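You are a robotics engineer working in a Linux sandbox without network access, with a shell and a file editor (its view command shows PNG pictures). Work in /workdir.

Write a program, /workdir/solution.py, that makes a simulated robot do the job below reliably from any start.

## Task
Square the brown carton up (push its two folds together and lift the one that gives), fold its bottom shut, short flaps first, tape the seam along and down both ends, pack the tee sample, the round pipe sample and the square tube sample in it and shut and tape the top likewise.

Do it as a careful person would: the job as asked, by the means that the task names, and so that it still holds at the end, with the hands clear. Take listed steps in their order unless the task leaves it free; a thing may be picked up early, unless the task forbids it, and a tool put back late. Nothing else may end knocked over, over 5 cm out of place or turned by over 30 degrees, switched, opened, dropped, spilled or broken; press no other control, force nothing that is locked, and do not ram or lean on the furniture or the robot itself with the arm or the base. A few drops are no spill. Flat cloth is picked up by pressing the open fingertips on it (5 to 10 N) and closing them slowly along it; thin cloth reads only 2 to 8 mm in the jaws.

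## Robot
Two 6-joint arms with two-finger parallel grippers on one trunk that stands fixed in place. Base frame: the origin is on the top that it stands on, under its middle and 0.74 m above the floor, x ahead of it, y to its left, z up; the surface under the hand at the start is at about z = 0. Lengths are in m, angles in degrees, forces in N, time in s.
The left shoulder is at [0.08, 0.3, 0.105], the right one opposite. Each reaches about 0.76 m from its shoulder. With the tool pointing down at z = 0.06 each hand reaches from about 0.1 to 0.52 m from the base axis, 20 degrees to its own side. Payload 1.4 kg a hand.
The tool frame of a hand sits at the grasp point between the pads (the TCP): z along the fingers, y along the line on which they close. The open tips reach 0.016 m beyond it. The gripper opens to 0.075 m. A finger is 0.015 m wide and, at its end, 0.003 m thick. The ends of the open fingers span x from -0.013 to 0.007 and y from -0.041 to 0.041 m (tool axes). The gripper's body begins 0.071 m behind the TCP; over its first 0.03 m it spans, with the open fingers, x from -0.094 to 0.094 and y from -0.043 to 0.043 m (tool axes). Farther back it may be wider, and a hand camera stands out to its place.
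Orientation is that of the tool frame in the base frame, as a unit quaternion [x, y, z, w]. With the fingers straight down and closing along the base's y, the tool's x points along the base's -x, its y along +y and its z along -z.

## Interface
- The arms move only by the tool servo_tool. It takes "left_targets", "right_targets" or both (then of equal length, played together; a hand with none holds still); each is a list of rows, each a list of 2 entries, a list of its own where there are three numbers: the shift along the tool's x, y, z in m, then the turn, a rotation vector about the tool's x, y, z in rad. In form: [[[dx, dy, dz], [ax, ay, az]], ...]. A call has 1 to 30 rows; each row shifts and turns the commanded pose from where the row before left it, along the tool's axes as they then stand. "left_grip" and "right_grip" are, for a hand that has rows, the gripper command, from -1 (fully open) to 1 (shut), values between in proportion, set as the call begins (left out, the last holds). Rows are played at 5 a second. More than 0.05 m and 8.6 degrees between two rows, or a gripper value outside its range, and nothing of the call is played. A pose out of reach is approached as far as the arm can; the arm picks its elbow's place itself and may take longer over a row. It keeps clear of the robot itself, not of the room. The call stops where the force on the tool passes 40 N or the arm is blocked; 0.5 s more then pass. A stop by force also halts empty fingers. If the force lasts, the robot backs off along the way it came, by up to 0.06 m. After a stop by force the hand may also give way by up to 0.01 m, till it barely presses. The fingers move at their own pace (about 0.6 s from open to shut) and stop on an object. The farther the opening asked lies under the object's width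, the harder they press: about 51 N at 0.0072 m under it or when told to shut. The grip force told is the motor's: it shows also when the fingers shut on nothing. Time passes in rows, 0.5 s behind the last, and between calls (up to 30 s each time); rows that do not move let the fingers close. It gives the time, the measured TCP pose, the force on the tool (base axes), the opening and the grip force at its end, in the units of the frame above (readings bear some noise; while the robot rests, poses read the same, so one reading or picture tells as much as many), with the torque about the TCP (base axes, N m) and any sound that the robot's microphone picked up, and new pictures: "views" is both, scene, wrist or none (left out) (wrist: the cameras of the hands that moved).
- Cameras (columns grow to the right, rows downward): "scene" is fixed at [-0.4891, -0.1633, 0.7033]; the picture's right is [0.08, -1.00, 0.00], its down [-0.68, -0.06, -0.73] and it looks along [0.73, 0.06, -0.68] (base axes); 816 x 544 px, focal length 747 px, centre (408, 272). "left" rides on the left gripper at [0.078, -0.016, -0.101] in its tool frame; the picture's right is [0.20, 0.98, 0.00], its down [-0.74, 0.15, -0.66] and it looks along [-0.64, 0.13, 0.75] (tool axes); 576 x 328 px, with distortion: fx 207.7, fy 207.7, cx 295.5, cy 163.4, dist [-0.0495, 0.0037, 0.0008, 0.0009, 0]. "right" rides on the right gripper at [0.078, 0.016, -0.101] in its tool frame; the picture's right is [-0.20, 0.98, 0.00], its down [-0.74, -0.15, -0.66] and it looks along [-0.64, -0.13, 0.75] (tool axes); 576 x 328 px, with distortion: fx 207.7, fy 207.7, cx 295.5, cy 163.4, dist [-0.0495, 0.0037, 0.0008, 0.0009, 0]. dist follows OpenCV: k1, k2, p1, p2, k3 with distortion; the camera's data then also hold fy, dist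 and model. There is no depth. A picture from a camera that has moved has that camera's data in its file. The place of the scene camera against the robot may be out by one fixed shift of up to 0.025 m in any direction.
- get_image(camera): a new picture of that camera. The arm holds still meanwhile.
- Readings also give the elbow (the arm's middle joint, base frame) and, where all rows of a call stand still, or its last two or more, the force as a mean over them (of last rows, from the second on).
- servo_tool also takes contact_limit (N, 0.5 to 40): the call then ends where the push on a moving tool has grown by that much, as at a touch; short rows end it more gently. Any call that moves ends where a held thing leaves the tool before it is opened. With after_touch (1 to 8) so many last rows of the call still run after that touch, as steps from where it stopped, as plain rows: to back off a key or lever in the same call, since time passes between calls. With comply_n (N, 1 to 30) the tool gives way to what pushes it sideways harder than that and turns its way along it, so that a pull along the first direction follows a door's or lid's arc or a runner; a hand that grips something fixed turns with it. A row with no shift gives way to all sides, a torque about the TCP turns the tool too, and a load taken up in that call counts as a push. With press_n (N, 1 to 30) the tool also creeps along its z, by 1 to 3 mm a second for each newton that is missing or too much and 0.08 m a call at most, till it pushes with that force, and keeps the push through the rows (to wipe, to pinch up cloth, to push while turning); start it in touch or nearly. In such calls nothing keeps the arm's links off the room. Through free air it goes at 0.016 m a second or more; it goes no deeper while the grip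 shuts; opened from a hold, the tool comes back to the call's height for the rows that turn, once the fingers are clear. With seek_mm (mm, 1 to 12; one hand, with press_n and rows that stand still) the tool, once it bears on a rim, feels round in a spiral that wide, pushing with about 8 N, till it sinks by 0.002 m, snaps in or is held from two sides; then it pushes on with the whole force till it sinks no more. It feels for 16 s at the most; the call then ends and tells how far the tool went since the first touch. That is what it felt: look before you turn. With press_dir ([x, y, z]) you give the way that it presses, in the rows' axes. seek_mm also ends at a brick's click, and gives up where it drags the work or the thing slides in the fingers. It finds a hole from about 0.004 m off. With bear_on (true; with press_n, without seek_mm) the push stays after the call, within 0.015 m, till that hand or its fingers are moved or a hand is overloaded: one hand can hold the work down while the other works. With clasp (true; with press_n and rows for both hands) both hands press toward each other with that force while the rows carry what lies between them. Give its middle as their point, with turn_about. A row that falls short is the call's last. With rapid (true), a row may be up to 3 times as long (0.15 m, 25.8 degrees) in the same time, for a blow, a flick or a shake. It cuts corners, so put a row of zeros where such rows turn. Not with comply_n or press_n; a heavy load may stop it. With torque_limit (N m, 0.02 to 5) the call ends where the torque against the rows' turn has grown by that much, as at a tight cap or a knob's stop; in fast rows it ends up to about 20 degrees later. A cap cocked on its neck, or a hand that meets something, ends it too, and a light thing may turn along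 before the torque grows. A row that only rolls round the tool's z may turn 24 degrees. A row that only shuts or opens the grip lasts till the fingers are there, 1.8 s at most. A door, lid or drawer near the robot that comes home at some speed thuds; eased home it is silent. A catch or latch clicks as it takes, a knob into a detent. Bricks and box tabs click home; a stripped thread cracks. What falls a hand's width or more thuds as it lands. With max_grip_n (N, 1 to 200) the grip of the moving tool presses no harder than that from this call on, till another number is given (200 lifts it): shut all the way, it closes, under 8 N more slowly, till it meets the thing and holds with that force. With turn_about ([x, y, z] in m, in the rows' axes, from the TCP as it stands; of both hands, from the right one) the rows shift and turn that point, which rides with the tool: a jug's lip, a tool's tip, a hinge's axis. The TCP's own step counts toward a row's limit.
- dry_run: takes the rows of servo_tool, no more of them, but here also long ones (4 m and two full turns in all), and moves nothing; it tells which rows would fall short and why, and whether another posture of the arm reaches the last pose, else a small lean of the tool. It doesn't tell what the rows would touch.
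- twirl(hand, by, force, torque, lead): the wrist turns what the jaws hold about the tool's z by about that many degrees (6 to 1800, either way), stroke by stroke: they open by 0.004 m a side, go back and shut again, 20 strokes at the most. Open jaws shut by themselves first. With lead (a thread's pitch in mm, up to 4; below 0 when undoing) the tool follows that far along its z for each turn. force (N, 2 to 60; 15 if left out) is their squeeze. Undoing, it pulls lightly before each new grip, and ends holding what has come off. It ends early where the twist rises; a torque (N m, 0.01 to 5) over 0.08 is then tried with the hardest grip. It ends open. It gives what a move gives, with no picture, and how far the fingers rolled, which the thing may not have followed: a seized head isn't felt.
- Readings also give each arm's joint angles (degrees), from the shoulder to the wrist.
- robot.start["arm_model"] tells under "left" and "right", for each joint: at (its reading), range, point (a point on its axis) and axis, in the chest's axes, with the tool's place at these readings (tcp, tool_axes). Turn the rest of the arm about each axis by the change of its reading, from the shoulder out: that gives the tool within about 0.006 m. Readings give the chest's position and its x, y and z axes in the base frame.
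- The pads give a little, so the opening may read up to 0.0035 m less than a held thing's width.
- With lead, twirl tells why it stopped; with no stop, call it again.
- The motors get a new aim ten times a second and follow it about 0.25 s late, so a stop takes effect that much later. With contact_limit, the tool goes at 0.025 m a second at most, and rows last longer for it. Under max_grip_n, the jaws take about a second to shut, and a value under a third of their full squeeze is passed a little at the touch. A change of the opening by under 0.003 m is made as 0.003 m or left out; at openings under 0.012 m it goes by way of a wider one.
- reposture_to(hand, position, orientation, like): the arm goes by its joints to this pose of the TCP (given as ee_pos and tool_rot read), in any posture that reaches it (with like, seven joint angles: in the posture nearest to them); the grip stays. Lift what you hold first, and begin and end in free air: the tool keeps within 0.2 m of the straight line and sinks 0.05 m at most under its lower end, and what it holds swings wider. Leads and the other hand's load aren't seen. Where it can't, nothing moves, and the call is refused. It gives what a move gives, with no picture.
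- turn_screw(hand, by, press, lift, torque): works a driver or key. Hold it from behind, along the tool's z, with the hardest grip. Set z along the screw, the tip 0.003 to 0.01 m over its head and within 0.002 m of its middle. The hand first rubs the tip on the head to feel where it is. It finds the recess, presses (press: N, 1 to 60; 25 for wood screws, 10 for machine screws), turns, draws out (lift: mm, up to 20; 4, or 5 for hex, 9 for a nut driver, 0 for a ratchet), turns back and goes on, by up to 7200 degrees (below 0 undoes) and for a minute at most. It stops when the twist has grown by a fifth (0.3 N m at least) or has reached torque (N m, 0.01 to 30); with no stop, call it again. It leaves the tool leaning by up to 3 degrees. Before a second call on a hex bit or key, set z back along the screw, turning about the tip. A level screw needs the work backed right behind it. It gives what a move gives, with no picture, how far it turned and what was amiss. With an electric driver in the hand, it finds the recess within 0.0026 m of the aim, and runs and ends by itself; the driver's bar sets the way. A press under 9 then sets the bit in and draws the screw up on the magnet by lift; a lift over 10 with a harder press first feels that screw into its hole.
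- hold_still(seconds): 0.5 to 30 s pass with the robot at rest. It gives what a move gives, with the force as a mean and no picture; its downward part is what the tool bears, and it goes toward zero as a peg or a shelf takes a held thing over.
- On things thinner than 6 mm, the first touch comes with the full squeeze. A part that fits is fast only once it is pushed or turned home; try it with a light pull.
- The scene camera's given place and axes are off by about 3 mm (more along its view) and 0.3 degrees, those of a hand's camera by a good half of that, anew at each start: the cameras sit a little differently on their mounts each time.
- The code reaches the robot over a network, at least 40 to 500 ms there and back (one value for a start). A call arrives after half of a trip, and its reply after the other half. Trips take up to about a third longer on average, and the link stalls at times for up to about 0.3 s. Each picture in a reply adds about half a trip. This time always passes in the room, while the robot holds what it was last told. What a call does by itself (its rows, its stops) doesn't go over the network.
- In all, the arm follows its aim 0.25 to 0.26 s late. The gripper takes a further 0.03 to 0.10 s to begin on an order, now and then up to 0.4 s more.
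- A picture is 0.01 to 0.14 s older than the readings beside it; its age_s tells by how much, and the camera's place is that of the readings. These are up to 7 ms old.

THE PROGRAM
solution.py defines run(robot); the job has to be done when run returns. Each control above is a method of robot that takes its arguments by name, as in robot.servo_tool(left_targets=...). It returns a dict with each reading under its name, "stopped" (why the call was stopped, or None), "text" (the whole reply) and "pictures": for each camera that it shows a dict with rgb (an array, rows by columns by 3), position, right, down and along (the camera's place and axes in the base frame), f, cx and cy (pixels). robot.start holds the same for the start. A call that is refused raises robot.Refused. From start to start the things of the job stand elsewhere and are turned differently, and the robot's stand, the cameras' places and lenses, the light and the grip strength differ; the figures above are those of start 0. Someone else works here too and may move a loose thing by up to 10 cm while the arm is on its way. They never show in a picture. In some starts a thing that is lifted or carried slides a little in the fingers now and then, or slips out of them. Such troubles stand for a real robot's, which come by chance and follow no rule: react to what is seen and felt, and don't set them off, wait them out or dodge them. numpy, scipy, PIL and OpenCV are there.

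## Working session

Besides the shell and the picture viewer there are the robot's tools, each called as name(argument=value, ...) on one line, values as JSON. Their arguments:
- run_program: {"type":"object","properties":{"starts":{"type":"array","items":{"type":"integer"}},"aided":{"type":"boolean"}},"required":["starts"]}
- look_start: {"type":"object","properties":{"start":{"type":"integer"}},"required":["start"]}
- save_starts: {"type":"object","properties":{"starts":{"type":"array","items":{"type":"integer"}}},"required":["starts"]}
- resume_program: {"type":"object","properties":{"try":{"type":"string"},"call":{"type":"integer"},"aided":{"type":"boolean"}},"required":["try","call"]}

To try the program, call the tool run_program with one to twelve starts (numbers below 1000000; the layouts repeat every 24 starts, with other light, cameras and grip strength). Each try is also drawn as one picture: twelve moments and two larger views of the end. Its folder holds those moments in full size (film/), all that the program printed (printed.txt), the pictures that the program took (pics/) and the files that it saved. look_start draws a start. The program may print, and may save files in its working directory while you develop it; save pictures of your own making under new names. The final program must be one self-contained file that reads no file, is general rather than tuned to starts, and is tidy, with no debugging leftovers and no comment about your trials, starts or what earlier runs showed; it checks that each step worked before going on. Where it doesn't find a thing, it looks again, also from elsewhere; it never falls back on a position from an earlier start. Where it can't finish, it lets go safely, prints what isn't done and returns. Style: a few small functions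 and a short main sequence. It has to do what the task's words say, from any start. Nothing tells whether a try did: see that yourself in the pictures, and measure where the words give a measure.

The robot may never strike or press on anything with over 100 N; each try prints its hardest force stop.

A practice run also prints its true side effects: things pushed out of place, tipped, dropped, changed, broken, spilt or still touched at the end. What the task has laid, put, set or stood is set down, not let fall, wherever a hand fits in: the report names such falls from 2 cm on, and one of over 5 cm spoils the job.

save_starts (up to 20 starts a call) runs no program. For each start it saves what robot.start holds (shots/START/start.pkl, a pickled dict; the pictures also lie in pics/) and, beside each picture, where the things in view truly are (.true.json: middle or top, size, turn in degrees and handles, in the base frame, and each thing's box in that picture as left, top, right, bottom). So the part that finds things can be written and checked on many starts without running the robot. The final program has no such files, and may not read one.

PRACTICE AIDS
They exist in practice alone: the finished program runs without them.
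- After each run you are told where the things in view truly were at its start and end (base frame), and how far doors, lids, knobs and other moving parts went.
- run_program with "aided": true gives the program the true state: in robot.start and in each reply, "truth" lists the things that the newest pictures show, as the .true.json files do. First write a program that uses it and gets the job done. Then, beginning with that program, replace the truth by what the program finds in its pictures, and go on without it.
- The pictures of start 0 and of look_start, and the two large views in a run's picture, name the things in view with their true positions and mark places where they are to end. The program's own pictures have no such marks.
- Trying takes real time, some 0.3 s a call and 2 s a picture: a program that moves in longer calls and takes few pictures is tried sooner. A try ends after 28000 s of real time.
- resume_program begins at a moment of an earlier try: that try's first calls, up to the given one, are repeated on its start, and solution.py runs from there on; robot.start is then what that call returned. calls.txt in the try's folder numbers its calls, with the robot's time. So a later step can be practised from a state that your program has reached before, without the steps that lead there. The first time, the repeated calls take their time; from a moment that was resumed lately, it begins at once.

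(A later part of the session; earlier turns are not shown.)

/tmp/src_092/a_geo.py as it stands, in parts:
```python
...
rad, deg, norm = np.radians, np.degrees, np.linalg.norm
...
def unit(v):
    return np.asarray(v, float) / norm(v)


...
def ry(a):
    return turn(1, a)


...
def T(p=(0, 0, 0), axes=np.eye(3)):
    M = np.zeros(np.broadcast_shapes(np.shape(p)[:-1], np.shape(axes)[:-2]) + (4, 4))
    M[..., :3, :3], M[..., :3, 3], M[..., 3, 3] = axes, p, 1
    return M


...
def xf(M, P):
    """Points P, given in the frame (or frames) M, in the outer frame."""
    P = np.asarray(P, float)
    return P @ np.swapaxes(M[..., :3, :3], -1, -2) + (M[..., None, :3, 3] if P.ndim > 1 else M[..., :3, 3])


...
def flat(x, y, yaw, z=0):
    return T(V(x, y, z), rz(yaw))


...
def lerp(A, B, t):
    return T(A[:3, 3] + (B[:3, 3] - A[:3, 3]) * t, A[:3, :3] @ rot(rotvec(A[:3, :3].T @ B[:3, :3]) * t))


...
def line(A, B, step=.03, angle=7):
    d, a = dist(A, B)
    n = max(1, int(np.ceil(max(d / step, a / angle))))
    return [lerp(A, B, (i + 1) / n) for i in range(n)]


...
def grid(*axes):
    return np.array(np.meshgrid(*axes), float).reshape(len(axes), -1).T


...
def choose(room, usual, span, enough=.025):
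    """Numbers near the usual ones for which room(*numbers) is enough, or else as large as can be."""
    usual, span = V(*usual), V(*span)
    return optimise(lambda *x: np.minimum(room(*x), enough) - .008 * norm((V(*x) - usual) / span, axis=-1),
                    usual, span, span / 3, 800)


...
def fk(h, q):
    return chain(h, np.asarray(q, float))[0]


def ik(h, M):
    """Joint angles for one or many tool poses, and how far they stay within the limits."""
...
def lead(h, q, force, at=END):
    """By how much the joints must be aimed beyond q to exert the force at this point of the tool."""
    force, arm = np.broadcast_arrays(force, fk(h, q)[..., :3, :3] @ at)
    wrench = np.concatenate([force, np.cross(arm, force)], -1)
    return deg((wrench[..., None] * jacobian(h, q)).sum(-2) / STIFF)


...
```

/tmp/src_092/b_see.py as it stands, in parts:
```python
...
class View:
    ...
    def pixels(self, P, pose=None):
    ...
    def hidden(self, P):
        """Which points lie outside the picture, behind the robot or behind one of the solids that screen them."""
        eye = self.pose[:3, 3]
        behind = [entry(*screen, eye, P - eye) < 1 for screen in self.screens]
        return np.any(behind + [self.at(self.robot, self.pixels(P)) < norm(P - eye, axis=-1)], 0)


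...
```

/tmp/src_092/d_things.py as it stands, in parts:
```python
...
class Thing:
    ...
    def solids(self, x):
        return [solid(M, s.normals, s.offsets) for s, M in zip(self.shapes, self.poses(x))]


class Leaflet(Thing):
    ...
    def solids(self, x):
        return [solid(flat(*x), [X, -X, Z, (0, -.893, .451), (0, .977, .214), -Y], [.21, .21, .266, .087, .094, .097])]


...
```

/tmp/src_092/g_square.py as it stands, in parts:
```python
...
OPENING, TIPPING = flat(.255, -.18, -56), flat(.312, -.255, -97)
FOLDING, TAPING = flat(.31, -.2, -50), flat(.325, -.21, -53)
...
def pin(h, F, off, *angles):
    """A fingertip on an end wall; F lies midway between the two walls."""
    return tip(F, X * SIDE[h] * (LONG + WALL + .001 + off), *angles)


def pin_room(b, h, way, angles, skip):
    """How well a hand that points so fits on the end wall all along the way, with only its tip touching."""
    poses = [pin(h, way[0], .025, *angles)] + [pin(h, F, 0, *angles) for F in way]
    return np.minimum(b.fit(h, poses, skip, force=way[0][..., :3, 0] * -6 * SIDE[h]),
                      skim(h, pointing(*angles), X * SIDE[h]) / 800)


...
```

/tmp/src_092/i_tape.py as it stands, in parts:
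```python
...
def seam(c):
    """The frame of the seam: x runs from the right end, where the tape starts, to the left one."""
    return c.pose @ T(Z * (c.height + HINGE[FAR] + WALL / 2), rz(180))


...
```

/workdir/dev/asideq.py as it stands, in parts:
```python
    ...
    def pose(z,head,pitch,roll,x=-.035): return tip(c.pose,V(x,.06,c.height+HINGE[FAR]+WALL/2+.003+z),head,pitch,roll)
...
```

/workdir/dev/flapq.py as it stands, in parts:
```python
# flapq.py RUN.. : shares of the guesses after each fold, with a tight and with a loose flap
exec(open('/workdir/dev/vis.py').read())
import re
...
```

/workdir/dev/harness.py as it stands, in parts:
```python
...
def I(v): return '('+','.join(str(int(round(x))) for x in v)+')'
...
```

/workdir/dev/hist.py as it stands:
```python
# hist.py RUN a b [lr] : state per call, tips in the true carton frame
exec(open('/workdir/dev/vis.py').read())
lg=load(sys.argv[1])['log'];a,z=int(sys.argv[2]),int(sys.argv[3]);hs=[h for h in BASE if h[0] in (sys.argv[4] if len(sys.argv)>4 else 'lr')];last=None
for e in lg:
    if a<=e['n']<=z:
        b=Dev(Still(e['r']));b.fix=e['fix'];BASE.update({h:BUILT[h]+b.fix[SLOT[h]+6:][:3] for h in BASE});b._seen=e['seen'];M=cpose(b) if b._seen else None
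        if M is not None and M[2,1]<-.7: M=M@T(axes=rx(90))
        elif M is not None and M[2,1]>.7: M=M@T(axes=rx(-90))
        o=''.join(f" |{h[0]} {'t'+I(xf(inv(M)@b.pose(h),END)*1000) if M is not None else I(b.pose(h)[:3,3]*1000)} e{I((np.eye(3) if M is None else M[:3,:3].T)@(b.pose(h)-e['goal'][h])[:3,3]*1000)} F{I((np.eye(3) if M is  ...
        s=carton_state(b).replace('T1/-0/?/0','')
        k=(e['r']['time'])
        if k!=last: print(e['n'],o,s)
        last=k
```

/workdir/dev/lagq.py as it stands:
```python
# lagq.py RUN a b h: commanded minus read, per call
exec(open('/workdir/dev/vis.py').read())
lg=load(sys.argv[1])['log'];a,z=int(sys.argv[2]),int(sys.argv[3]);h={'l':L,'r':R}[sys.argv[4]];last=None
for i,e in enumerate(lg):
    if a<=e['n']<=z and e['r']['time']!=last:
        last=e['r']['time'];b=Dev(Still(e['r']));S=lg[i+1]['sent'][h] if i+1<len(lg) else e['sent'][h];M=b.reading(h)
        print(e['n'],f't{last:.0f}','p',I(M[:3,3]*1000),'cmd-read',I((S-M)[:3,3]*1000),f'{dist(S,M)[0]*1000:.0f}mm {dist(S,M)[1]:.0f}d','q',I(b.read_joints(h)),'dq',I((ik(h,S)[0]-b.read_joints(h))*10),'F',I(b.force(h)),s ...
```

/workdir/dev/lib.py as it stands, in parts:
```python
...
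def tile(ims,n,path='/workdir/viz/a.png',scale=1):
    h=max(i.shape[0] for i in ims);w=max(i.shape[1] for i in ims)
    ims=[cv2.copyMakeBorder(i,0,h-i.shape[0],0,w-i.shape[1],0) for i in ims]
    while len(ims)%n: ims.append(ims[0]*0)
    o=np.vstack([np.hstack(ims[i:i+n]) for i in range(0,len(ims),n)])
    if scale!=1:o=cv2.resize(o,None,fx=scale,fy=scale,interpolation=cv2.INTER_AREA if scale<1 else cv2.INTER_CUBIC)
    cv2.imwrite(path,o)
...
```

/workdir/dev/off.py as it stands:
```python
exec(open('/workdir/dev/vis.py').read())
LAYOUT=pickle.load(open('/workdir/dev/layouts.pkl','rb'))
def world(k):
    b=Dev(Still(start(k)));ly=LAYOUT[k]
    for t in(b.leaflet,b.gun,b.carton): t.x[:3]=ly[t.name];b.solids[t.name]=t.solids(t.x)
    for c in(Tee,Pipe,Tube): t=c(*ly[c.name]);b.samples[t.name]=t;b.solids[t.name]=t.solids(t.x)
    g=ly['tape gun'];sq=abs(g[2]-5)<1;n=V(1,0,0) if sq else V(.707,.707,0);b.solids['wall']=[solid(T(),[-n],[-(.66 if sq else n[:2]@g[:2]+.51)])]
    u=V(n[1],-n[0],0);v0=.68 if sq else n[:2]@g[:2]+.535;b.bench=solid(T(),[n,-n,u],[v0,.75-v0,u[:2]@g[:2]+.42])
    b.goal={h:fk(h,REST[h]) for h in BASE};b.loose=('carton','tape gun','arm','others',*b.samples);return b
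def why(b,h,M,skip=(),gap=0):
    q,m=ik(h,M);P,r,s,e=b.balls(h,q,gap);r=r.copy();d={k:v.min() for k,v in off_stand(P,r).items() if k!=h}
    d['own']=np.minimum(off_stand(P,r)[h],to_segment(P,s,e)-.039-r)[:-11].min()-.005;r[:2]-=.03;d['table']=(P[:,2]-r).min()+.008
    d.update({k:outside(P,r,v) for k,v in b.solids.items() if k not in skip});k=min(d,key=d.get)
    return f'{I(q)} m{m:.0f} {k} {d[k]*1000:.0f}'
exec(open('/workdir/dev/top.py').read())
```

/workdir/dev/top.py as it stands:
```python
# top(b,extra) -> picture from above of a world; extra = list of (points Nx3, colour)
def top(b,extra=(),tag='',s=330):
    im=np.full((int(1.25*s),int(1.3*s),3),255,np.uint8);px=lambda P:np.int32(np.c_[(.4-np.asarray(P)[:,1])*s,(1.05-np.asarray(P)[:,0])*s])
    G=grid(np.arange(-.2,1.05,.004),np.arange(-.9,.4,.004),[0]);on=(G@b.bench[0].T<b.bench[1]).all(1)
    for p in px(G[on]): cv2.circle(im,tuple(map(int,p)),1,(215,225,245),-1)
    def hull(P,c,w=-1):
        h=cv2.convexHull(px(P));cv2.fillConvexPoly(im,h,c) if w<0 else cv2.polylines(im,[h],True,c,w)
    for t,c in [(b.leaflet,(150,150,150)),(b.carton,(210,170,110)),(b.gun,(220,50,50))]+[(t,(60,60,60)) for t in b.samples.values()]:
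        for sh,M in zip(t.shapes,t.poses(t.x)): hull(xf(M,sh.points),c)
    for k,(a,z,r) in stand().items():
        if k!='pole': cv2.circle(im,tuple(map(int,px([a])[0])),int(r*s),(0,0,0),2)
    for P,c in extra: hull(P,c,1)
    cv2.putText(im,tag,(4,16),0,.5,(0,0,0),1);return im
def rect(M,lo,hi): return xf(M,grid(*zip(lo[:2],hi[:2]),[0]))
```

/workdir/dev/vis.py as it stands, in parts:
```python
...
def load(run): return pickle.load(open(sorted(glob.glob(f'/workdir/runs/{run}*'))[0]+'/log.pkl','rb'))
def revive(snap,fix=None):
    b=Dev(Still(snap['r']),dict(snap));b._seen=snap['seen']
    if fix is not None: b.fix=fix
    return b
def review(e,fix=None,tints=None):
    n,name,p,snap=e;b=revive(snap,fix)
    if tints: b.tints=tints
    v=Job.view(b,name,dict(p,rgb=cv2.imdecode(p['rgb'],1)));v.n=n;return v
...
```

View /workdir/viz/a.png

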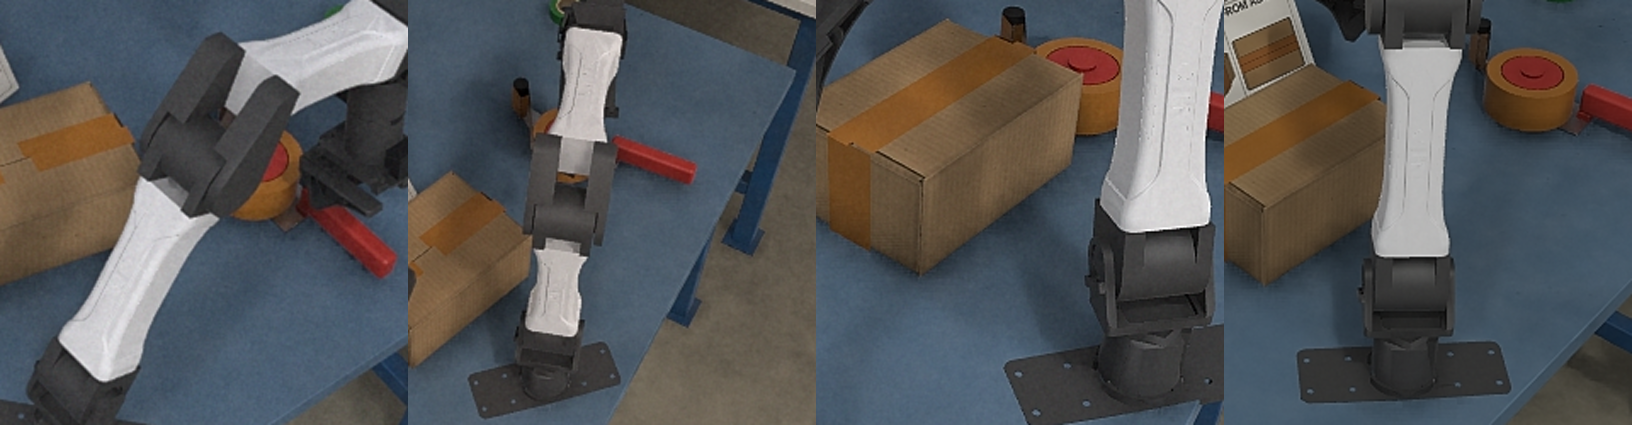

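```bash
cd /workdir && cat > dev/legq.py <<'E'
# legq.py RUN:mark ... rectified pictures of the left and right end after taping
exec(open('/workdir/dev/vis.py').read())
ims=[]
for a in sys.argv[1:]:
    run,mark=a.split(':');lg=load(run);s=lg['marks'][mark];b=revive(s);Q=seam(b.carton);vs=[review(e,b.fix) for e in lg['views'] if s['n']-14<=e[0]<=s['n']]
    col=[]
    for x in (.114,-.114):
        P=xf(Q,grid([x],np.arange(-.08,.08,.001),np.arange(.01,-.11,-.001))).reshape(160,120,3).transpose(1,0,2);n=Q[:3,0]*np.sign(x);c=P[50,80]
        v=max(vs,key=lambda v:(~v.hidden(P[10:70:6,50:110:6].reshape(-1,3))).mean()*(unit(v.pose[:3,3]-c)@n)/norm(v.pose[:3,3]-c)**.3)
        uv=np.float32(v.pixels(P));im=cv2.remap(np.uint8(255*np.clip(v.rgb[:,:,::-1]/255,0,1)**.7),uv[...,0],uv[...,1],1);im=cv2.resize(im,None,fx=1.5,fy=1.5)
        for z in (0,20,40,60): cv2.line(im,(0,int((10+z)*1.5)),(14,int((10+z)*1.5)),(0,255,255),1)
        col.append(im)
    im=np.vstack(col);cv2.putText(im,a[4:].replace('start',''),(60,12),0,.45,(0,255,255),1);ims.append(im)
tile(ims,6)
E
python3 dev/legq.py 092_start9:s11 092_start14:s11 091_start12:s5 092_start9:s5 092_start19:s11 092_start28:s11 092_start0:s11 092_start3:s11 092_start17:s11 092_start20:s11 092_start0:s5 092_start3:s5
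```

```text
(no output)
```

View /workdir/viz/a.png

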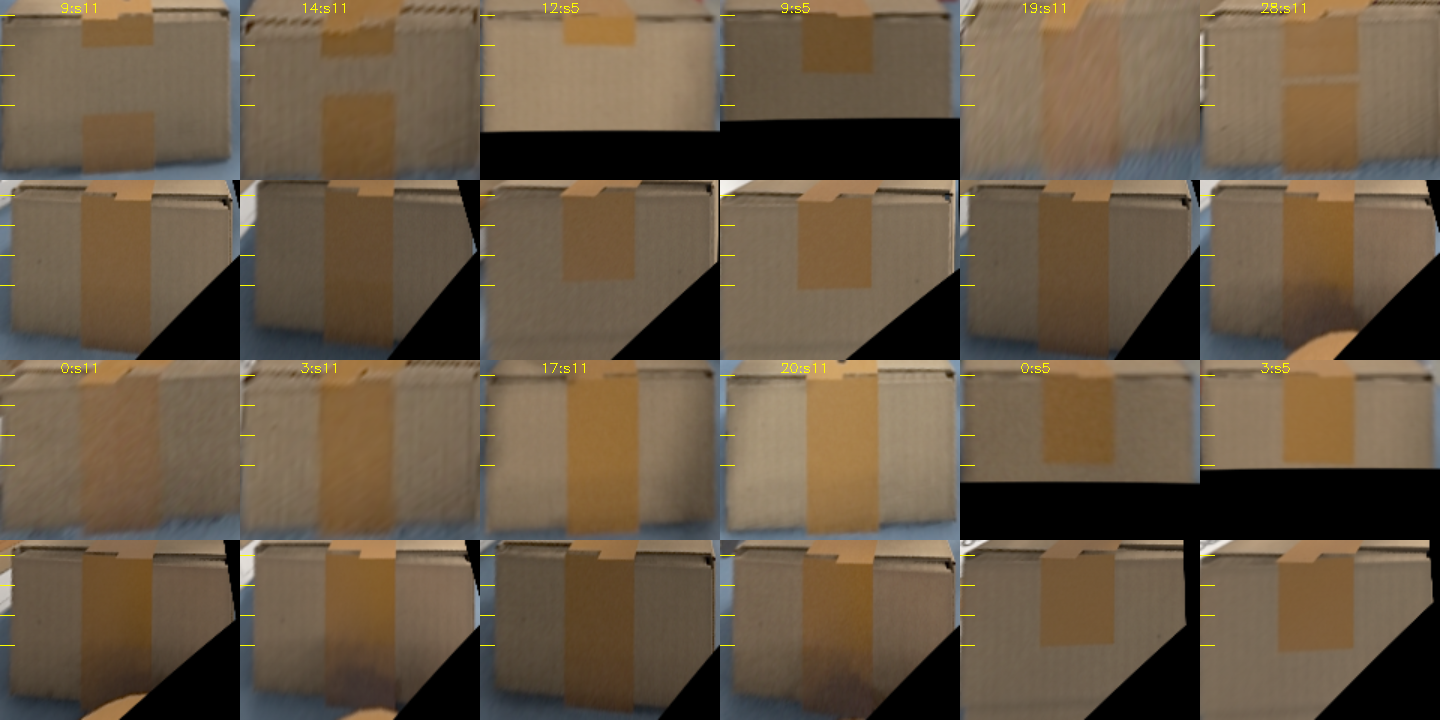

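```bash
cd /workdir && cat > dev/endq.py <<'E'
import re,glob,sys
for a in sys.argv[1:]:
    run,k=a.split(':');t=open(glob.glob('/workdir/runs/'+run)[0]+'/printed.txt').read()
    m=list(re.finditer(r'#aside (\S+)\n(.*?)(?:== put|TROUBLE)',t,re.S))[int(k)];print('--',a)
    rows=[l for l in m[2].split('\n') if ' ro ' in l];i=next(i for i,l in enumerate(rows) if ',44,0,0)' in l)
    for l in rows[i-2:-2]: print('  ',re.sub(r'^#\d+ | lean\S+| C\(\S+| Y\S+','',l))
E
python3 dev/endq.py 091_start12:0 092_start9:0 092_start14:1 092_start28:1 092_start0:0 092_start3:0 092_start17:1
```

```text
-- 091_start12:0
   (115,10,54,0,6) ro (107,-2,11) F (-4,0,-4) d(6,4,0)
   (120,10,54,0,6) ro (121,-1,5) F (-3,-2,-6) d(7,4,-1)
   (128,-2,44,0,0) ro (124,-2,0) F (-1,-3,-1) d(6,3,-2)
   (126,-4,38,-2,0) ro (119,-2,4) F (0,-2,0) d(7,3,-2)
   (126,-8,38,-2,0) ro (119,-2,3) F (2,-3,2) d(7,3,-2)
   (126,-12,38,-2,0) ro (118,-1,3) F (3,-3,3) d(7,3,-2)
   (126,-16,38,-2,0) ro (118,-2,3) F (4,-3,3) d(8,4,-2)
   (126,-20,38,-2,0) ro (118,-2,3) F (7,-2,6) d(9,3,-1)
   (126,-24,38,-2,0) ro (118,-2,3) F (9,-3,6) d(9,3,-1)
   (126,-28,38,-2,0) ro (119,-2,1) F (9,-2,7) d(8,4,-1)
   (126,-28,38,-4,0) ro (118,-1,2) F (12,-3,7) d(9,2,-1)
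   (126,-32,38,-4,1) ro (116,-1,1) F (8,-2,6) d(9,3,0)
   (126,-62,38,-4,1) ro (110,13,-51) F (2,0,2) d(7,3,-1) rip
   (126,-62,46,-4,0) ro (110,6,-54) F (5,2,-9) d(8,4,-2)
   (126,-62,54,-4,0) ro (109,1,-56) F (5,1,-9) d(8,4,-2)
   (126,-62,60,-4,0) ro (110,1,-56) F (6,3,-8) d(9,4,-1) snap
-- 092_start9:0
   (113,12,54,0,6) ro (110,-3,11) F (-3,0,-5) d(5,2,-2)
   (118,12,54,0,6) ro (128,1,-2) F (-3,0,-7) d(6,3,-2)
   (128,-1,44,0,0) ro (130,-7,-2) F (-1,-2,1) d(5,3,-3)
   (126,-3,38,-2,0) ro (121,2,-1) F (0,-2,1) d(6,2,-3) rip
   (126,-7,38,-2,0) ro (121,1,-3) F (2,-1,1) d(6,3,-4)
   (126,-11,38,-2,0) ro (121,0,-7) F (0,0,0) d(6,3,-3)
   (126,-11,38,-4,0) ro (119,1,-7) F (3,0,0) d(7,3,-4)
   (126,-31,38,-4,1) ro (119,0,-29) F (4,2,2) d(7,2,-4) rip
   (126,-61,38,-4,1) ro (120,0,-60) F (4,2,1) d(6,2,-4)
   (126,-61,46,-4,0) ro (119,1,-53) F (5,1,-9) d(7,3,-4)
   (126,-61,54,-4,0) ro (118,-2,-54) F (5,2,-9) d(7,3,-3) snap
-- 092_start14:1
   (113,16,54,0,6) ro (113,-1,13) F (-4,2,-7) d(3,2,-2)
   (118,16,54,0,6) ro (119,2,5) F (-4,1,-6) d(3,2,-2)
   (128,3,44,0,0) ro (130,-8,7) F (-2,-1,2) d(3,1,-4)
   (126,1,38,-2,0) ro (119,2,8) F (-1,-1,1) d(3,1,-4)
   (126,-3,38,-2,0) ro (119,0,8) F (2,1,3) d(4,2,-4)
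   (126,-7,38,-2,0) ro (120,-2,5) F (1,1,1) d(4,3,-4)
   (126,-11,38,-2,0) ro (120,-1,0) F (0,-1,1) d(4,2,-4)
   (126,-15,38,-2,0) ro (121,0,-4) F (-1,-2,2) d(3,1,-4)
   (126,-15,38,-4,0) ro (118,0,-5) F (4,-2,-1) d(5,2,-5)
   (126,-27,38,-4,1) ro (119,2,-19) F (2,-1,2) d(5,1,-5) rip
   (126,-57,38,-4,1) ro (119,2,-49) F (4,2,1) d(5,1,-5)
   (126,-57,46,-4,0) ro (117,-2,-51) F (10,-1,-4) d(5,2,-5)
   (126,-57,54,-4,0) ro (117,-2,-51) F (10,0,-2) d(6,2,-5) snap
-- 092_start28:1
   (105,12,54,0,6) ro (106,0,14) F (-6,0,-2) d(1,0,-1)
   (110,12,54,0,6) ro (119,0,8) F (-3,0,-5) d(2,0,-3)
   (128,0,44,0,0) ro (133,1,-5) F (-4,0,-4) d(0,0,-3)
   (126,-2,38,-2,0) ro (123,5,-7) F (0,-3,0) d(1,-1,-2)
   (126,-2,38,-4,0) ro (121,1,-7) F (0,4,-4) d(3,1,-3)
   (126,-30,38,-4,1) ro (121,-2,-33) F (4,1,1) d(2,0,-3) rip
   (126,-60,38,-4,1) ro (122,-1,-63) F (1,-2,1) d(2,-1,-2) snap, rip
   (126,-60,46,-4,0) ro (120,-1,-58) F (10,0,-4) d(2,0,-2)
   (126,-60,54,-4,0) ro (120,-1,-57) F (10,0,-2) d(4,0,-2) snap
-- 092_start0:0
   (125,6,54,0,6) ro (123,-2,8) F (-2,0,-4) d(1,0,1)
   (130,6,54,0,6) ro (139,4,-5) F (-3,-2,-4) d(1,0,-1)
   (128,-6,44,0,0) ro (133,-3,-12) F (-1,-2,0) d(2,0,-1)
   (126,-8,38,-2,0) ro (131,-1,-14) F (2,-1,2) d(2,0,0)
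   (126,-8,38,-4,0) ro (129,0,-12) F (4,-4,-1) d(3,1,-1) rip
   (126,-36,38,-4,1) ro (128,1,-40) F (3,-1,1) d(4,1,-1) rip
   (126,-66,38,-4,1) ro (128,1,-70) F (3,-1,2) d(2,0,-1)
   (126,-66,46,-4,0) ro (127,0,-66) F (6,2,-8) d(3,1,-1)
   (126,-66,54,-4,0) ro (120,0,-66) F (7,3,-10) d(3,2,-1) snap
-- 092_start3:0
   (120,11,54,0,6) ro (117,-5,9) F (-4,0,-7) d(7,-1,-2)
   (125,11,54,0,6) ro (130,0,0) F (-4,0,-4) d(6,-1,-3)
   (128,-1,44,0,0) ro (127,-4,0) F (-2,-1,0) d(5,-1,-3)
   (126,-3,38,-2,0) ro (119,-2,6) F (0,-2,1) d(6,-1,-3)
   (126,-7,38,-2,0) ro (118,-2,6) F (5,-3,3) d(7,0,-4)
   (126,-11,38,-2,0) ro (118,-3,5) F (5,-4,4) d(7,0,-3)
   (126,-15,38,-2,0) ro (118,-3,5) F (8,-4,4) d(8,0,-3)
   (126,-19,38,-2,0) ro (119,-3,5) F (7,-4,6) d(8,0,-3)
   (126,-23,38,-2,0) ro (123,0,-11) F (5,-4,-1) d(7,0,-3) rip
   (126,-23,38,-4,0) ro (122,3,-14) F (9,-3,-1) d(7,0,-4)
   (126,-31,38,-4,1) ro (122,3,-26) F (7,1,0) d(6,0,-4) rip
   (126,-61,38,-4,1) ro (123,1,-57) F (5,2,1) d(5,0,-4) rip
   (126,-61,46,-4,0) ro (121,1,-57) F (5,1,-10) d(6,0,-4)
   (126,-61,54,-4,0) ro (120,1,-57) F (7,3,-9) d(7,0,-4) snap
-- 092_start17:1
   (120,10,54,0,6) ro (114,0,12) F (-5,-1,-4) d(2,2,-2)
   (125,10,54,0,6) ro (130,3,-1) F (-3,-1,-4) d(1,2,-3)
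   (128,-2,44,0,0) ro (131,-5,-3) F (-1,-2,1) d(1,2,-3)
   (126,-4,38,-2,0) ro (127,-1,-5) F (1,-2,1) d(1,1,-3)
   (126,-8,38,-2,0) ro (127,-1,-7) F (1,-2,0) d(2,1,-3)
   (126,-12,38,-2,0) ro (127,0,-11) F (1,-3,1) d(2,1,-3)
   (126,-12,38,-4,0) ro (125,0,-11) F (3,-3,0) d(3,2,-2)
   (126,-32,38,-4,1) ro (126,1,-33) F (3,-1,1) d(2,1,-2) rip
   (126,-62,38,-4,1) ro (126,0,-61) F (5,1,1) d(1,1,-2) rip, snap, rip
   (126,-62,46,-4,0) ro (126,-3,-60) F (11,0,-3) d(2,1,-2)
   (126,-62,54,-4,0) ro (124,-2,-59) F (9,0,-4) d(3,2,-3)
   (126,-62,60,-4,0) ro (126,-2,-59) F (11,1,-1) d(4,2,-2) snap
```

```bash
cd /workdir && awk '/== s6/,/== s10/' runs/092_start1/printed.txt | cut -c1-200 | grep -v "#way\|#stop\|#pins" | awk 'NR<=14 || /#12[0-9][0-9]|TROUBLE|==|! /' | head -70; python3 dev/lagq.py 092_start1 1246 1258 r
```

```text
== s6 @799 t1134 W87.5 B92/?/90/90 T2/0/0/0 C(332,-206,52)(-57,0,90)
#803 find tee sample 3v 0.62 (281,-584,-77)  err (0,0)(0)
#808 find tee sample 3v 0.68 (281,-586,-76)  err (0,-2)(1)
#grasp tee sample (0,0,90,0) 0.012
#816 grip |r p(281,-584,33) e(0,2,0) a(0,0,0) F(4,-8,0) g5 W87.5 B?/?/90/? T2/0/0/0 C(331,-206,53)(-57,0,90)
#821 find carton 3v 0.56 (331,-206,-56,88,0,-1,1,1)  err (0,0)(0,0)
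#825 in |r p(336,-204,240) e(0,-1,0) a(0,0,0) F(-3,-2,-7) g5 W87.5 B92/92/90/90 T2/0/0/0 C(332,-206,52)(-57,0,90)
#829 in |r p(334,-203,169) e(-1,0,-1) a(0,0,0) F(-7,-2,-8) g5 W87.5 B92/92/90/90 T2/0/0/0 C(332,-206,52)(-57,0,90)
#831 in |r p(332,-206,125) e(0,0,0) a(0,0,1) F(8,0,0) g5 W87.5 B92/92/90/90 T2/0/0/0 C(332,-206,52)(-57,0,90)
#835 in |r p(366,-182,85) e(1,1,0) a(0,0,0) F(0,0,-6) g5 W87.5 B92/92/90/90 T2/0/0/0 C(332,-206,52)(-57,0,90)
#843 set |r p(366,-183,42) e(0,0,1) a(0,0,0) F(-4,0,0) g5 W87.5 B90/91/90/90 T2/0/0/0 C(332,-206,52)(-57,0,90)
== s7 @848 t1195 W87.5 B90/90/90/90 T2/0/-0/0 C(333,-206,52)(-56,0,90)
#852 NOT FOUND round pipe sample 3v
#856 find round pipe sample 5v 0.63 (318,-499,37)  err (-1,0)(38)
== s8 @901 t1256 W87.5 B90/90/90/90 T2/0/-0/0 C(333,-206,53)(-56,0,90)
TROUBLE #962 stopped in row 1 (right hand): the held thing left the tool; the commanded pose is now the measured one ['<lambda>:2347', 'pack:2324', 'fetch:2313', 'bring_closer:2216', 'put:1362', 'brin
== s9 @1070 t1467 W87.5 B90/90/90/90 T2/0/-1/0 C(333,-206,52)(-56,0,90)
#1203 held |r p(288,-141,64) e(-2,0,-2) a(0,0,0) F(0,-4,6) g0 |l p(95,77,337) e(1,3,-3) a(1,-1,-1) F(1,0,2) g0 W87.5 B90/90/?/90 T150/57/-9/0 C(336,-204,53)(-58,0,90)
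#1207 find carton 3v 0.63 (335,-204,-58,87,71,-10,96,76) g0 err (-1,1)(0,0)
#1213 find carton 3v 0.64 (336,-204,-58,88,71,-10,96,76)  err (0,1)(0,0)
#1228 held |r p(366,-278,69) e(-13,-5,5) a(-1,3,0) F(-6,10,29) g0 |l p(95,77,335) e(1,3,-5) a(1,-1,-1) F(1,0,1) g0 W87.4 B90/90/90/90 T91/134/-7/-3 C(345,-216,53)(-58,0,90)
#1232 find carton 3v 0.61 (344,-215,-57,88,98,-10,96,76) g0 err (-1,1)(1,0)
#1239 NOT FOUND carton 3v
#1242 NOT FOUND carton 3v
#1245 NOT FOUND carton 5v
#1245 find carton 2v 0.74 (284,-236,-91,89,98,-9,96,76)  err (0,2)(1,0)
#1252 find carton 3v 0.55 (221,-213,-75,88,98,-10,96,76)  err (-6,-2)(-2,-1)
   >>#1255 ['stopped in row 12 (right hand): the forc..ol passed its limit at 42 N (the readings are from after the stop); the commanded pose is now the measured one']
TROUBLE #1257 stopped in row 12 (right hand): the force on the tool passed its limit at 42 N (the readings are from after the stop); the commanded pose is now the measured one ['shut:1893', 'fold_agai
! reach left (-47,53,14,63,33,26) -4.6 4 5
! reach right (122,-31,119,93,34,-17) -5.3 4 5
#1263 NOT FOUND carton 3v
#1266 find carton 5v 0.63 (205,-212,-60,89,98,-9,96,76)  err (-1,1)(0,0)
#1269 find carton 3v 0.55 (205,-212,-60,89,98,-10,96,76) g0 err (-1,1)(0,0)
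#1269 find carton 3v 0.55 (205,-212,-60,89,98,-10,96,76) g0 err (-1,1)(0,0)
#1269 find carton 3v 0.61 (205,-212,-60,89,98,-10,3,76) g1 err (-1,1)(0,0)
#1269 find carton 3v 0.77 (205,-212,-60,89,98,-10,4,-2) g1 err (-1,1)(0,0)
#1275 find carton 3v 0.72 (205,-214,-59,89,75,-9,3,-4)  err (-1,-1)(1,0)
#1285 pin |l p(140,-103,79) e(0,-1,1) a(0,0,0) F(-6,12,0) g0 |r p(262,-323,82) e(-1,1,0) a(0,0,0) F(5,-12,1) g0 W88.9 B90/?/90/90 T90/80/-7/-11 C(206,-213,52)(-60,0,90)
#1286 pin |l p(185,-109,77) e(-9,-5,-1) a(0,1,-2) F(-10,13,1) g0 |r p(324,-318,82) e(-4,1,0) a(0,1,0) F(-2,-5,0) g0 W88.9 B90/?/90/90 T90/80/-7/-11 C(252,-219,52)(-50,0,90)
#1287 pin |l p(241,-112,78) e(-7,-6,0) a(-1,1,-2) F(-11,12,0) g0 |r p(393,-312,81) e(-1,1,-1) a(0,0,0) F(-5,-3,0) g0 W88.9 B90/?/90/90 T90/80/-7/-11 C(314,-219,52)(-46,0,90)
#1292 find carton 3v 0.61 (313,-221,-46,90,75,-10,3,-5)  err (0,-2)(0,1)
#1297 find carton 3v 0.70 (314,-221,-46,90,75,-10,3,-7)  err (0,-1)(0,1)
TROUBLE #1458 stopped in row 2 (left hand): the arm was blocked (hand on something outside); the commanded pose is now the measured one ['shut:1895', 'fold_held:1848', 'bear:672', 'move:646', 'play:24
== s10 @1518 t2137 W88.9 T92/96/53/53 C(316,-210,52)(-51,0,90)
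1246 t1752 p (284,-239,239) cmd-read (5,2,5) 7mm 2d q (-17,-25,110,70,-38,37) dq (1,4,-2,-15,-15,6) F (-4,0,-6) 
1247 t1762 p (176,-159,163) cmd-read (-13,-25,-37) 47mm 12d q (89,-32,128,69,36,-27) dq (-8,23,50,30,-62,10) F (0,-2,20) 
1248 t1763 p (197,-162,156) cmd-read (-18,-42,-56) 73mm 16d q (87,-29,132,65,44,-27) dq (-18,37,79,37,-89,35) F (-5,1,35) 
1249 t1766 p (199,-161,157) cmd-read (-21,-43,-57) 74mm 17d q (87,-29,132,64,45,-27) dq (-15,36,75,46,-98,34) F (-2,2,33) 
1253 t1769 p (190,-165,158) cmd-read (-12,-38,-19) 44mm 12d q (86,-27,128,69,40,-26) dq (-9,10,29,81,-47,20) F (-1,5,11) 
1255 t1773 p (119,-176,151) cmd-read (-9,-41,-49) 65mm 15d q (116,-25,129,86,34,-23) dq (-8,32,91,-22,-109,18) F (0,-1,3) stopped in row 12 (right hand)
1256 t1774 p (120,-176,152) cmd-read (-1,0,-1) 1mm 0d q (116,-25,129,86,35,-23) dq (0,-1,0,0,-3,-1) F (-1,0,3) 
1257 t1775 p (120,-175,152) cmd-read (-1,-1,-1) 2mm 1d q (116,-25,129,86,35,-23) dq (0,1,0,0,-6,0) F (0,1,1) 
1258 t1778 p (121,-175,153) cmd-read (-2,-1,-2) 3mm 1d q (116,-25,129,86,35,-23) dq (0,0,0,-1,-9,0) F (-1,2,0) 
```

```bash
cd /workdir && python3 dev/lagq.py 092_start1 1226 1247 r; python3 dev/lagq.py 092_start1 1232 1256 l; python3 dev/hist.py 092_start1 1228 1256 lr | cut -c1-200; sed -n '/== s9/,/#1232/p' runs/092_start1/printed.txt | grep -E "held|#way" | cut -c1-200;  sed -n '/#1232/,/#1255/p' runs/092_start1/printed.txt | cut -c1-150
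```

```text
1226 t1716 p (367,-277,73) cmd-read (39,-3,-38) 55mm 6d q (15,11,106,56,15,-17) dq (-22,48,31,-146,-6,-23) F (-7,10,26) 
1227 t1722 p (367,-277,72) cmd-read (48,-1,-40) 63mm 8d q (15,11,106,56,15,-17) dq (-23,50,34,-173,-11,-24) F (-6,10,30) 
1228 t1728 p (367,-278,71) cmd-read (48,0,-40) 63mm 8d q (15,11,106,56,15,-18) dq (-22,51,32,-172,-10,-20) F (-6,10,29) 
1229 t1732 p (365,-250,138) cmd-read (-1,-1,9) 9mm 1d q (20,9,93,69,16,-12) dq (-2,-11,-8,10,-4,-6) F (1,2,-3) 
1233 t1736 p (342,-250,160) cmd-read (-1,2,9) 9mm 2d q (21,5,93,74,16,-11) dq (2,-11,-9,7,-1,6) F (1,-1,-4) 
1234 t1741 p (285,-291,175) cmd-read (-48,39,-76) 98mm 24d q (-28,-61,150,27,-35,31) dq (15,17,64,157,-40,-1) F (2,-6,21) 
1235 t1742 p (285,-290,175) cmd-read (-48,39,-76) 98mm 24d q (-28,-61,150,27,-35,31) dq (15,18,62,160,-38,0) F (3,-5,21) 
1236 t1746 p (286,-290,175) cmd-read (-48,39,-76) 98mm 25d q (-28,-61,151,26,-36,31) dq (16,18,60,163,-35,-1) F (4,-5,21) 
1243 t1752 p (284,-239,239) cmd-read (5,2,5) 7mm 2d q (-17,-25,110,70,-38,37) dq (1,4,-2,-15,-15,6) F (-4,0,-6) 
1247 t1762 p (176,-159,163) cmd-read (-13,-25,-37) 47mm 12d q (89,-32,128,69,36,-27) dq (-8,23,50,30,-62,10) F (0,-2,20) 
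1232 t1732 p (114,95,314) cmd-read (0,2,-3) 4mm 1d q (-74,-35,95,68,3,6) dq (-6,2,1,7,-9,-7) F (1,1,1) 
1233 t1736 p (114,95,313) cmd-read (0,2,-3) 4mm 1d q (-74,-36,95,68,3,6) dq (-6,2,1,8,-9,-7) F (1,0,0) 
1234 t1741 p (114,95,313) cmd-read (0,2,-3) 3mm 1d q (-74,-35,95,68,3,6) dq (-5,0,2,6,-8,-6) F (1,0,0) 
1235 t1742 p (156,31,321) cmd-read (3,-5,11) 13mm 3d q (-69,-20,86,64,5,6) dq (5,2,-13,-13,9,8) F (-3,1,-7) 
1236 t1746 p (413,-109,186) cmd-read (7,-6,2) 10mm 2d q (-47,34,53,50,11,11) dq (2,12,-15,-12,7,7) F (-9,9,-6) 
1243 t1752 p (414,-110,188) cmd-read (6,-6,1) 8mm 2d q (-47,34,53,50,11,11) dq (2,10,-11,-12,6,6) F (-9,8,-6) 
1247 t1762 p (414,-110,189) cmd-read (6,-5,0) 7mm 1d q (-47,34,53,50,11,11) dq (2,11,-12,-8,6,6) F (-6,6,-4) 
1248 t1763 p (414,-110,189) cmd-read (6,-5,0) 7mm 1d q (-47,34,53,50,11,11) dq (2,11,-11,-9,6,6) F (-6,6,-4) 
1249 t1766 p (393,-179,198) cmd-read (0,2,-17) 17mm 3d q (-48,50,28,58,35,30) dq (4,3,30,-12,10,-9) F (0,0,3) 
1253 t1769 p (393,-179,198) cmd-read (1,2,-17) 17mm 3d q (-48,50,28,58,35,30) dq (4,2,29,-12,6,-7) F (0,-1,2) 
1255 t1773 p (393,-179,198) cmd-read (0,0,0) 0mm 0d q (-48,50,29,57,35,30) dq (0,0,0,0,0,0) F (1,-1,0) stopped in row 12 (right hand)
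1256 t1774 p (393,-180,198) cmd-read (0,0,0) 0mm 0d q (-48,50,28,57,35,30) dq (0,-2,3,-2,-1,-2) F (1,-2,0) 
1228  |l t(-370,-57,271) e(-2,3,-5) F(0,1,1) g0 |r t(68,-16,1) e(-3,-14,5) F(-12,1,29) g0 W87.4 B90/90/90/90 T91/134/-7/-3 C(345,-216,53)(-58,0,90)
1229  |l t(-369,-59,273) e(-2,2,-5) F(0,1,1) g0 |r t(44,-2,68) e(2,1,0) F(-1,2,-3) g0 W87.4 B90/90/90/90 T91/81/-7/-0 C(345,-215,52)(-58,0,90)
1233  |l t(-369,-59,273) e(-2,2,-6) F(1,0,0) g0 |r t(32,-22,89) e(2,-1,0) F(1,0,-4) g0 W87.4 B90/90/90/90 T91/81/-7/-0 C(345,-215,52)(-58,0,90)
1234  |l t(-359,-142,271) e(-3,2,-6) F(0,1,0) g0 |r t(30,-28,113) e(48,39,74) F(6,1,21) g0 W88.5 B90/90/90/90 T91/81/-7/9 C(319,-251,52)(-77,0,90)
1235  |l t(-286,-114,278) e(1,-1,-4) F(-2,-2,-7) g0 |r t(30,-27,113) e(48,39,74) F(5,1,21) g0 W88.5 B90/90/90/90 T91/81/-7/9 C(319,-251,52)(-77,0,90)
1236  |l t(-93,112,138) e(-1,0,-5) F(-11,-7,-6) g40 |r t(30,-27,113) e(48,40,74) F(6,2,21) g0 W88.6 B90/90/90/90 T91/81/-7/10 C(319,-251,52)(-77,0,90)
1243  |l t(-106,120,139) e(0,1,-3) F(-8,-9,-6) g40 |r t(-8,6,172) e(0,0,2) F(0,-4,-6) g0 W88.6 T91/81/-7/-1 C(284,-238,52)(-91,0,90)
1247  |l t(-18,195,140) e(1,1,-2) F(-7,-4,-4) g40 |r t(-62,-23,96) e(-42,13,60) F(2,-1,20) g0 W88.6 B90/90/?/90 T91/81/-7/9 C(227,-210,52)(-73,0,90)
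1248  |l t(-18,195,141) e(1,1,-2) F(-8,-4,-4) g40 |r t(-51,-4,90) e(-33,31,53) F(-3,-5,35) g0 W88.8 B90/90/?/90 T91/81/-7/11 C(227,-210,52)(-73,0,90)
1249  |l t(41,148,149) e(0,0,7) F(0,-1,3) g40 |r t(-51,-1,91) e(-33,34,54) F(-3,-1,33) g0 W88.9 B90/90/?/90 T91/82/-7/13 C(227,-210,52)(-73,0,90)
1253  |l t(41,147,148) e(0,-1,6) F(1,0,2) g40 |r t(-50,-12,91) e(-32,24,25) F(-5,1,11) g0 W88.9 T91/81/-7/6 C(227,-210,53)(-73,0,90)
1255  |l t(81,153,148) e(0,-1,6) F(2,0,0) g40 |r t(-70,-48,83) e(-24,25,48) F(1,0,3) g0 W88.9 T90/80/-7/-25 C(206,-213,53)(-60,0,90)
1256  |l t(81,153,148) e(0,0,0) F(2,0,0) g40 |r t(-70,-48,84) e(-25,25,48) F(-1,0,3) g0 W88.9 T90/80/-7/-25 C(206,-213,53)(-60,0,90)
#way right (21,70,-66) -0.009
#way right (21,71,-67) -0.009
#1101 held |r p(381,-245,101) e(18,9,12) a(3,-5,0) F(-4,8,26) g0 |l p(260,-97,85) e(-1,1,-4) a(1,0,0) F(2,-2,0) g60 W87.5 B90/90/90/90 T2/97/-18/5 C(334,-208,53)(-57,0,90)
#way left (0,62,0) -0.002
#way left (0,62,0) -0.002
#1136 held |l p(305,-154,109) e(-1,2,0) a(0,0,0) F(-2,0,1) g0 |r p(398,-322,92) e(3,-3,-1) a(-1,-1,0) F(-3,2,-1) g0 W87.5 T103/57/-7/1 C(337,-211,53)(-57,0,90)
#way left (0,62,0) -0.001
#way left (0,62,0) -0.002
#1176 held |l p(305,-157,109) e(-2,1,0) a(0,1,0) F(-3,3,0) g0 |r p(400,-323,95) e(4,-2,2) a(0,-1,0) F(2,-1,-1) g0 W87.5 T102/57/-7/1 C(337,-211,52)(-57,0,90)
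#way right (119,81,57) -0.009
#way right (116,82,51) -0.009
#1203 held |r p(288,-141,64) e(-2,0,-2) a(0,0,0) F(0,-4,6) g0 |l p(95,77,337) e(1,3,-3) a(1,-1,-1) F(1,0,2) g0 W87.5 B90/90/?/90 T150/57/-9/0 C(336,-204,53)(-58,0,90)
#way right (17,72,-70) -0.01
#way right (17,73,-72) -0.009
#1228 held |r p(366,-278,69) e(-13,-5,5) a(-1,3,0) F(-6,10,29) g0 |l p(95,77,335) e(1,3,-5) a(1,-1,-1) F(1,0,1) g0 W87.4 B90/90/90/90 T91/134/-7/-3 C(345,-216,53)(-58,0,90)
#1232 find carton 3v 0.61 (344,-215,-57,88,98,-10,96,76) g0 err (-1,1)(1,0)
#way left (0,40,0) 0.02
#stop right (82,37,67) 0.015
#1239 NOT FOUND carton 3v
#1242 NOT FOUND carton 3v
#1245 NOT FOUND carton 5v
#1245 find carton 2v 0.74 (284,-236,-91,89,98,-9,96,76)  err (0,2)(1,0)
#way left (4,33,2) 0.01
#stop right (83,56,-119) 0.015
#1252 find carton 3v 0.55 (221,-213,-75,88,98,-10,96,76)  err (-6,-2)(-2,-1)
#way left (0,40,0) 0.02
#stop right (66,60,-150) 0.0
   >>#1255 ['stopped in row 12 (right hand): the forc..ol passed its limit at 42 N (the readings are from after the stop); the commanded pose is now t
```

```bash
cd /workdir && cat > dev/pinq.py <<'E'
exec(open('/workdir/dev/off.py').read())
def lag(way,a,f=8):
    o=[]
    for F in way:
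        q=ik(L,pin(L,F,0,*a))[0];d=lead(L,q,F[:3,0]*f);o.append(norm((fk(L,q+d)-fk(L,q))[:3,3]))
    return max(o)
for run in sys.argv[1].split(','):
    b=revive(load(run)['marks']['s5']);b.solids={k:v for k,v in b.solids.items() if k in('leaflet','wall')};goal=FOLDING@flat(-.012,.01,-8)
    ways={'lying':[lerp(OPENING@T(X*.0),TIPPING,t)@T(Z*.05,ry(-3)) for t in(0,.5,1)],'turn':[b.carton.pose@T((0,-.037,.099))]+[goal@T((0,*p)) for p in((0,.162),(-.04,.133),(.06,.108),(.04,.078))],
      'tidy':[lerp(TAPING,flat(.229,-.224,-63),t)@T(Z*.07) for t in(0,.5,1)],'sq':[lerp(TAPING,flat(.24,-.124,-53),t)@T(Z*.07) for t in(0,.5,1)]}
    for n,way in ways.items():
        o=f'{run[-7:]} {n}'
        for usual in((0,20,0),(0,12,-55),(0,12,55)):
            a=choose(lambda *x:pin_room(b,L,way,x,('carton','arm')),usual,(45,40,180),.02)
            o+=f" | {I(a)} room{pin_room(b,L,way,a,('carton','arm'))*1000:.0f} lag{lag(way,a)*1000:.0f} q{I(ik(L,pin(L,way[-1],0,*a))[0])}"
        print(o)
E
python3 dev/pinq.py 092_start19,092_start13,092_start0
```

```text
start19 lying | (23,41,-63) room17 lag57 q(-51,23,111,-3,18,-49) | (24,41,-62) room18 lag57 q(-51,23,112,-4,18,-49) | (24,42,-63) room17 lag57 q(-51,23,110,-2,18,-50)
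start19 turn | (0,20,0) room24 lag40 q(-64,-4,147,-32,-5,-2) | (1,12,-44) room20 lag32 q(-58,2,156,-56,-1,-44) | (2,16,29) room20 lag35 q(-70,-1,150,-42,-14,24)
start19 tidy | (-3,21,11) room20 lag38 q(-85,2,142,-31,-18,4) | (4,15,-88) room20 lag28 q(-80,11,156,-61,-20,-94) | (-6,18,29) room21 lag35 q(-87,4,145,-40,-16,23)
start19 sq | (-1,20,17) room20 lag37 q(-94,-15,156,-25,-37,1) | (-11,19,-2) room20 lag40 q(-84,-21,162,-31,-19,-8) | (-2,19,23) room20 lag34 q(-95,-14,158,-30,-37,8)
start13 lying | (33,37,-49) room16 lag57 q(-51,22,115,-12,12,-42) | (33,39,-51) room16 lag58 q(-51,22,113,-8,12,-44) | (32,37,-50) room16 lag57 q(-51,22,115,-11,12,-43)
start13 turn | (12,19,-6) room20 lag40 q(-64,-1,146,-35,-17,-12) | (14,18,-9) room20 lag39 q(-65,-1,147,-37,-19,-15) | (14,17,0) room21 lag38 q(-67,0,147,-39,-22,-7)
start13 tidy | (0,19,2) room21 lag39 q(-80,2,145,-37,-16,-3) | (13,14,-71) room21 lag29 q(-81,9,154,-56,-30,-80) | (3,18,25) room20 lag35 q(-85,5,144,-38,-24,16)
start13 sq | (0,20,0) room23 lag39 q(-84,-18,159,-28,-29,-12) | (-3,18,-6) room20 lag39 q(-82,-19,163,-34,-24,-15) | (4,18,26) room20 lag34 q(-92,-12,157,-32,-40,10)
_start0 lying | (31,38,-52) room16 lag57 q(-51,22,115,-10,13,-44) | (32,40,-54) room16 lag58 q(-51,22,114,-7,11,-47) | (33,39,-52) room17 lag58 q(-52,21,114,-8,11,-46)
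_start0 turn | (0,20,0) room24 lag41 q(-59,-3,147,-34,-1,-1) | (2,13,-28) room20 lag34 q(-56,1,154,-51,0,-28) | (5,16,14) room20 lag37 q(-65,-1,150,-43,-11,11)
_start0 tidy | (0,20,1) room20 lag39 q(-82,2,144,-35,-18,-5) | (3,16,-87) room20 lag30 q(-75,10,156,-59,-15,-92) | (-4,16,39) room20 lag32 q(-85,6,148,-48,-18,34)
_start0 sq | (0,20,0) room21 lag39 q(-86,-18,159,-28,-31,-13) | (-3,18,-6) room21 lag39 q(-83,-19,163,-33,-26,-15) | (-2,18,31) room20 lag34 q(-91,-13,161,-36,-34,18)
```

```bash
cd /workdir && grep -E "^ *(1434|1435|1436|1505)\b" runs/092_start19/calls.txt | cut -c1-400; grep -c blocked runs/0[89]*/printed.txt | grep -v ":0" | tr '\n' ' ' | sed 's/runs.//g;s/.printed.txt//g'; grep -h "TROUBLE.*clasp" runs/0[5-9]*/printed.txt | cut -c1-140 | head -20; grep -l "TROUBLE.*clasp" runs/0[5-9]*/printed.txt
```

```text
1434 2204.2 s servo_tool
1435 2207.3 s servo_tool
1436 2208.3 s reposture_to
1505 2319.2 s servo_tool
080_start12:2 085_start0:2 085_start12:6 086_start0:6 086_start13:6 086_start23:4 086_start9:2 087_start1:6 087_start2:4 087_start20:10 087_start4:6 088_start12:20 088_start17:4 088_start18:4 088_start20:5 088_start5:2 088_start7:3 090_start10:2 091_start1:8 091_start12:6 091_start19:6 091_start23:1 092_start1:2 092_start14:11 092_start19:10 092_start20:5 092_start23:1 092_start7:3 092_start9:3 TROUBLE a move was stopped: None ['job:1498', 'swing:1381', 'clasp:1344', 'play:1427']
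TROUBLE a move was stopped: None ['job:1715', 'shut:1588', 'slide:1405', 'clasp:1387', 'play:1649']
TROUBLE the right hand cannot reach there ['job:1722', 'shut:1594', 'slide:1405', 'clasp:1380', 'approach:1098', 'bring:1072']
TROUBLE #295 a move was stopped: None ['turn_bottom_up:1533', 'slide:1473', 'clasp:1451', 'moves:623', 'play:2225']
TROUBLE #601 stopped in row 20 (left hand): the arm was blocked (forearm on something outside); the commanded pose is now the measured one [
TROUBLE #617 stopped in row 17 (left hand): the arm was blocked (upper arm on something outside); the commanded pose is now the measured one
TROUBLE #558 the arms would meet the robot ['shut:1807', 'slide:1562', 'clasp:1543', 'play:2370', 'play:619']
TROUBLE #585 the arms would meet the robot ['shut:1807', 'slide:1562', 'clasp:1543', 'play:2370', 'play:619']
TROUBLE #611 the arms would meet the robot ['shut:1807', 'slide:1562', 'clasp:1543', 'play:2370', 'play:619']
TROUBLE #420 the arms would meet the robot ['turn_bottom_up:1631', 'slide:1571', 'clasp:1545', 'approach:1238', 'bring:1206', 'travel:784', 
TROUBLE #441 the arms would meet the robot ['turn_bottom_up:1631', 'slide:1571', 'clasp:1545', 'approach:1238', 'bring:1206', 'travel:784', 
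TROUBLE #462 the arms would meet the robot ['turn_bottom_up:1631', 'slide:1571', 'clasp:1545', 'approach:1238', 'bring:1206', 'travel:784', 
TROUBLE #931 the carton does not stay put ['turn_upright:1661', 'clasp:1552']
TROUBLE #1434 stopped in row 4 (left hand): the arm was blocked; the commanded pose is now the measured one ['shut:1859', 'slide:1578', 'cla
TROUBLE #1461 stopped in row 4 (left hand): the arm was blocked; the commanded pose is now the measured one ['shut:1859', 'slide:1578', 'cla
TROUBLE #762 the arms would meet the robot ['turn_upright:1661', 'clasp:1556', 'moves:647', 'play:2448', 'play:619']
TROUBLE #793 the arms would meet the robot ['turn_upright:1661', 'clasp:1556', 'moves:647', 'play:2448', 'play:619']
TROUBLE #825 the arms would meet the robot ['turn_upright:1661', 'clasp:1559', 'play:2448', 'play:619']
TROUBLE #858 the arms would meet the robot ['turn_upright:1661', 'clasp:1559', 'play:2448', 'play:619']
TROUBLE #762 stopped in row 9 (left hand): the arm was blocked (hand on something outside); the commanded pose is now the measured one ['_tu
runs/067_start0/printed.txt
runs/072_start12/printed.txt
runs/073_start12/printed.txt
runs/085_start0/printed.txt
runs/087_start1/printed.txt
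runs/087_start19/printed.txt
runs/088_start14/printed.txt
runs/091_start13/printed.txt
runs/091_start19/printed.txt
runs/091_start23/printed.txt
runs/092_start19/printed.txt
```

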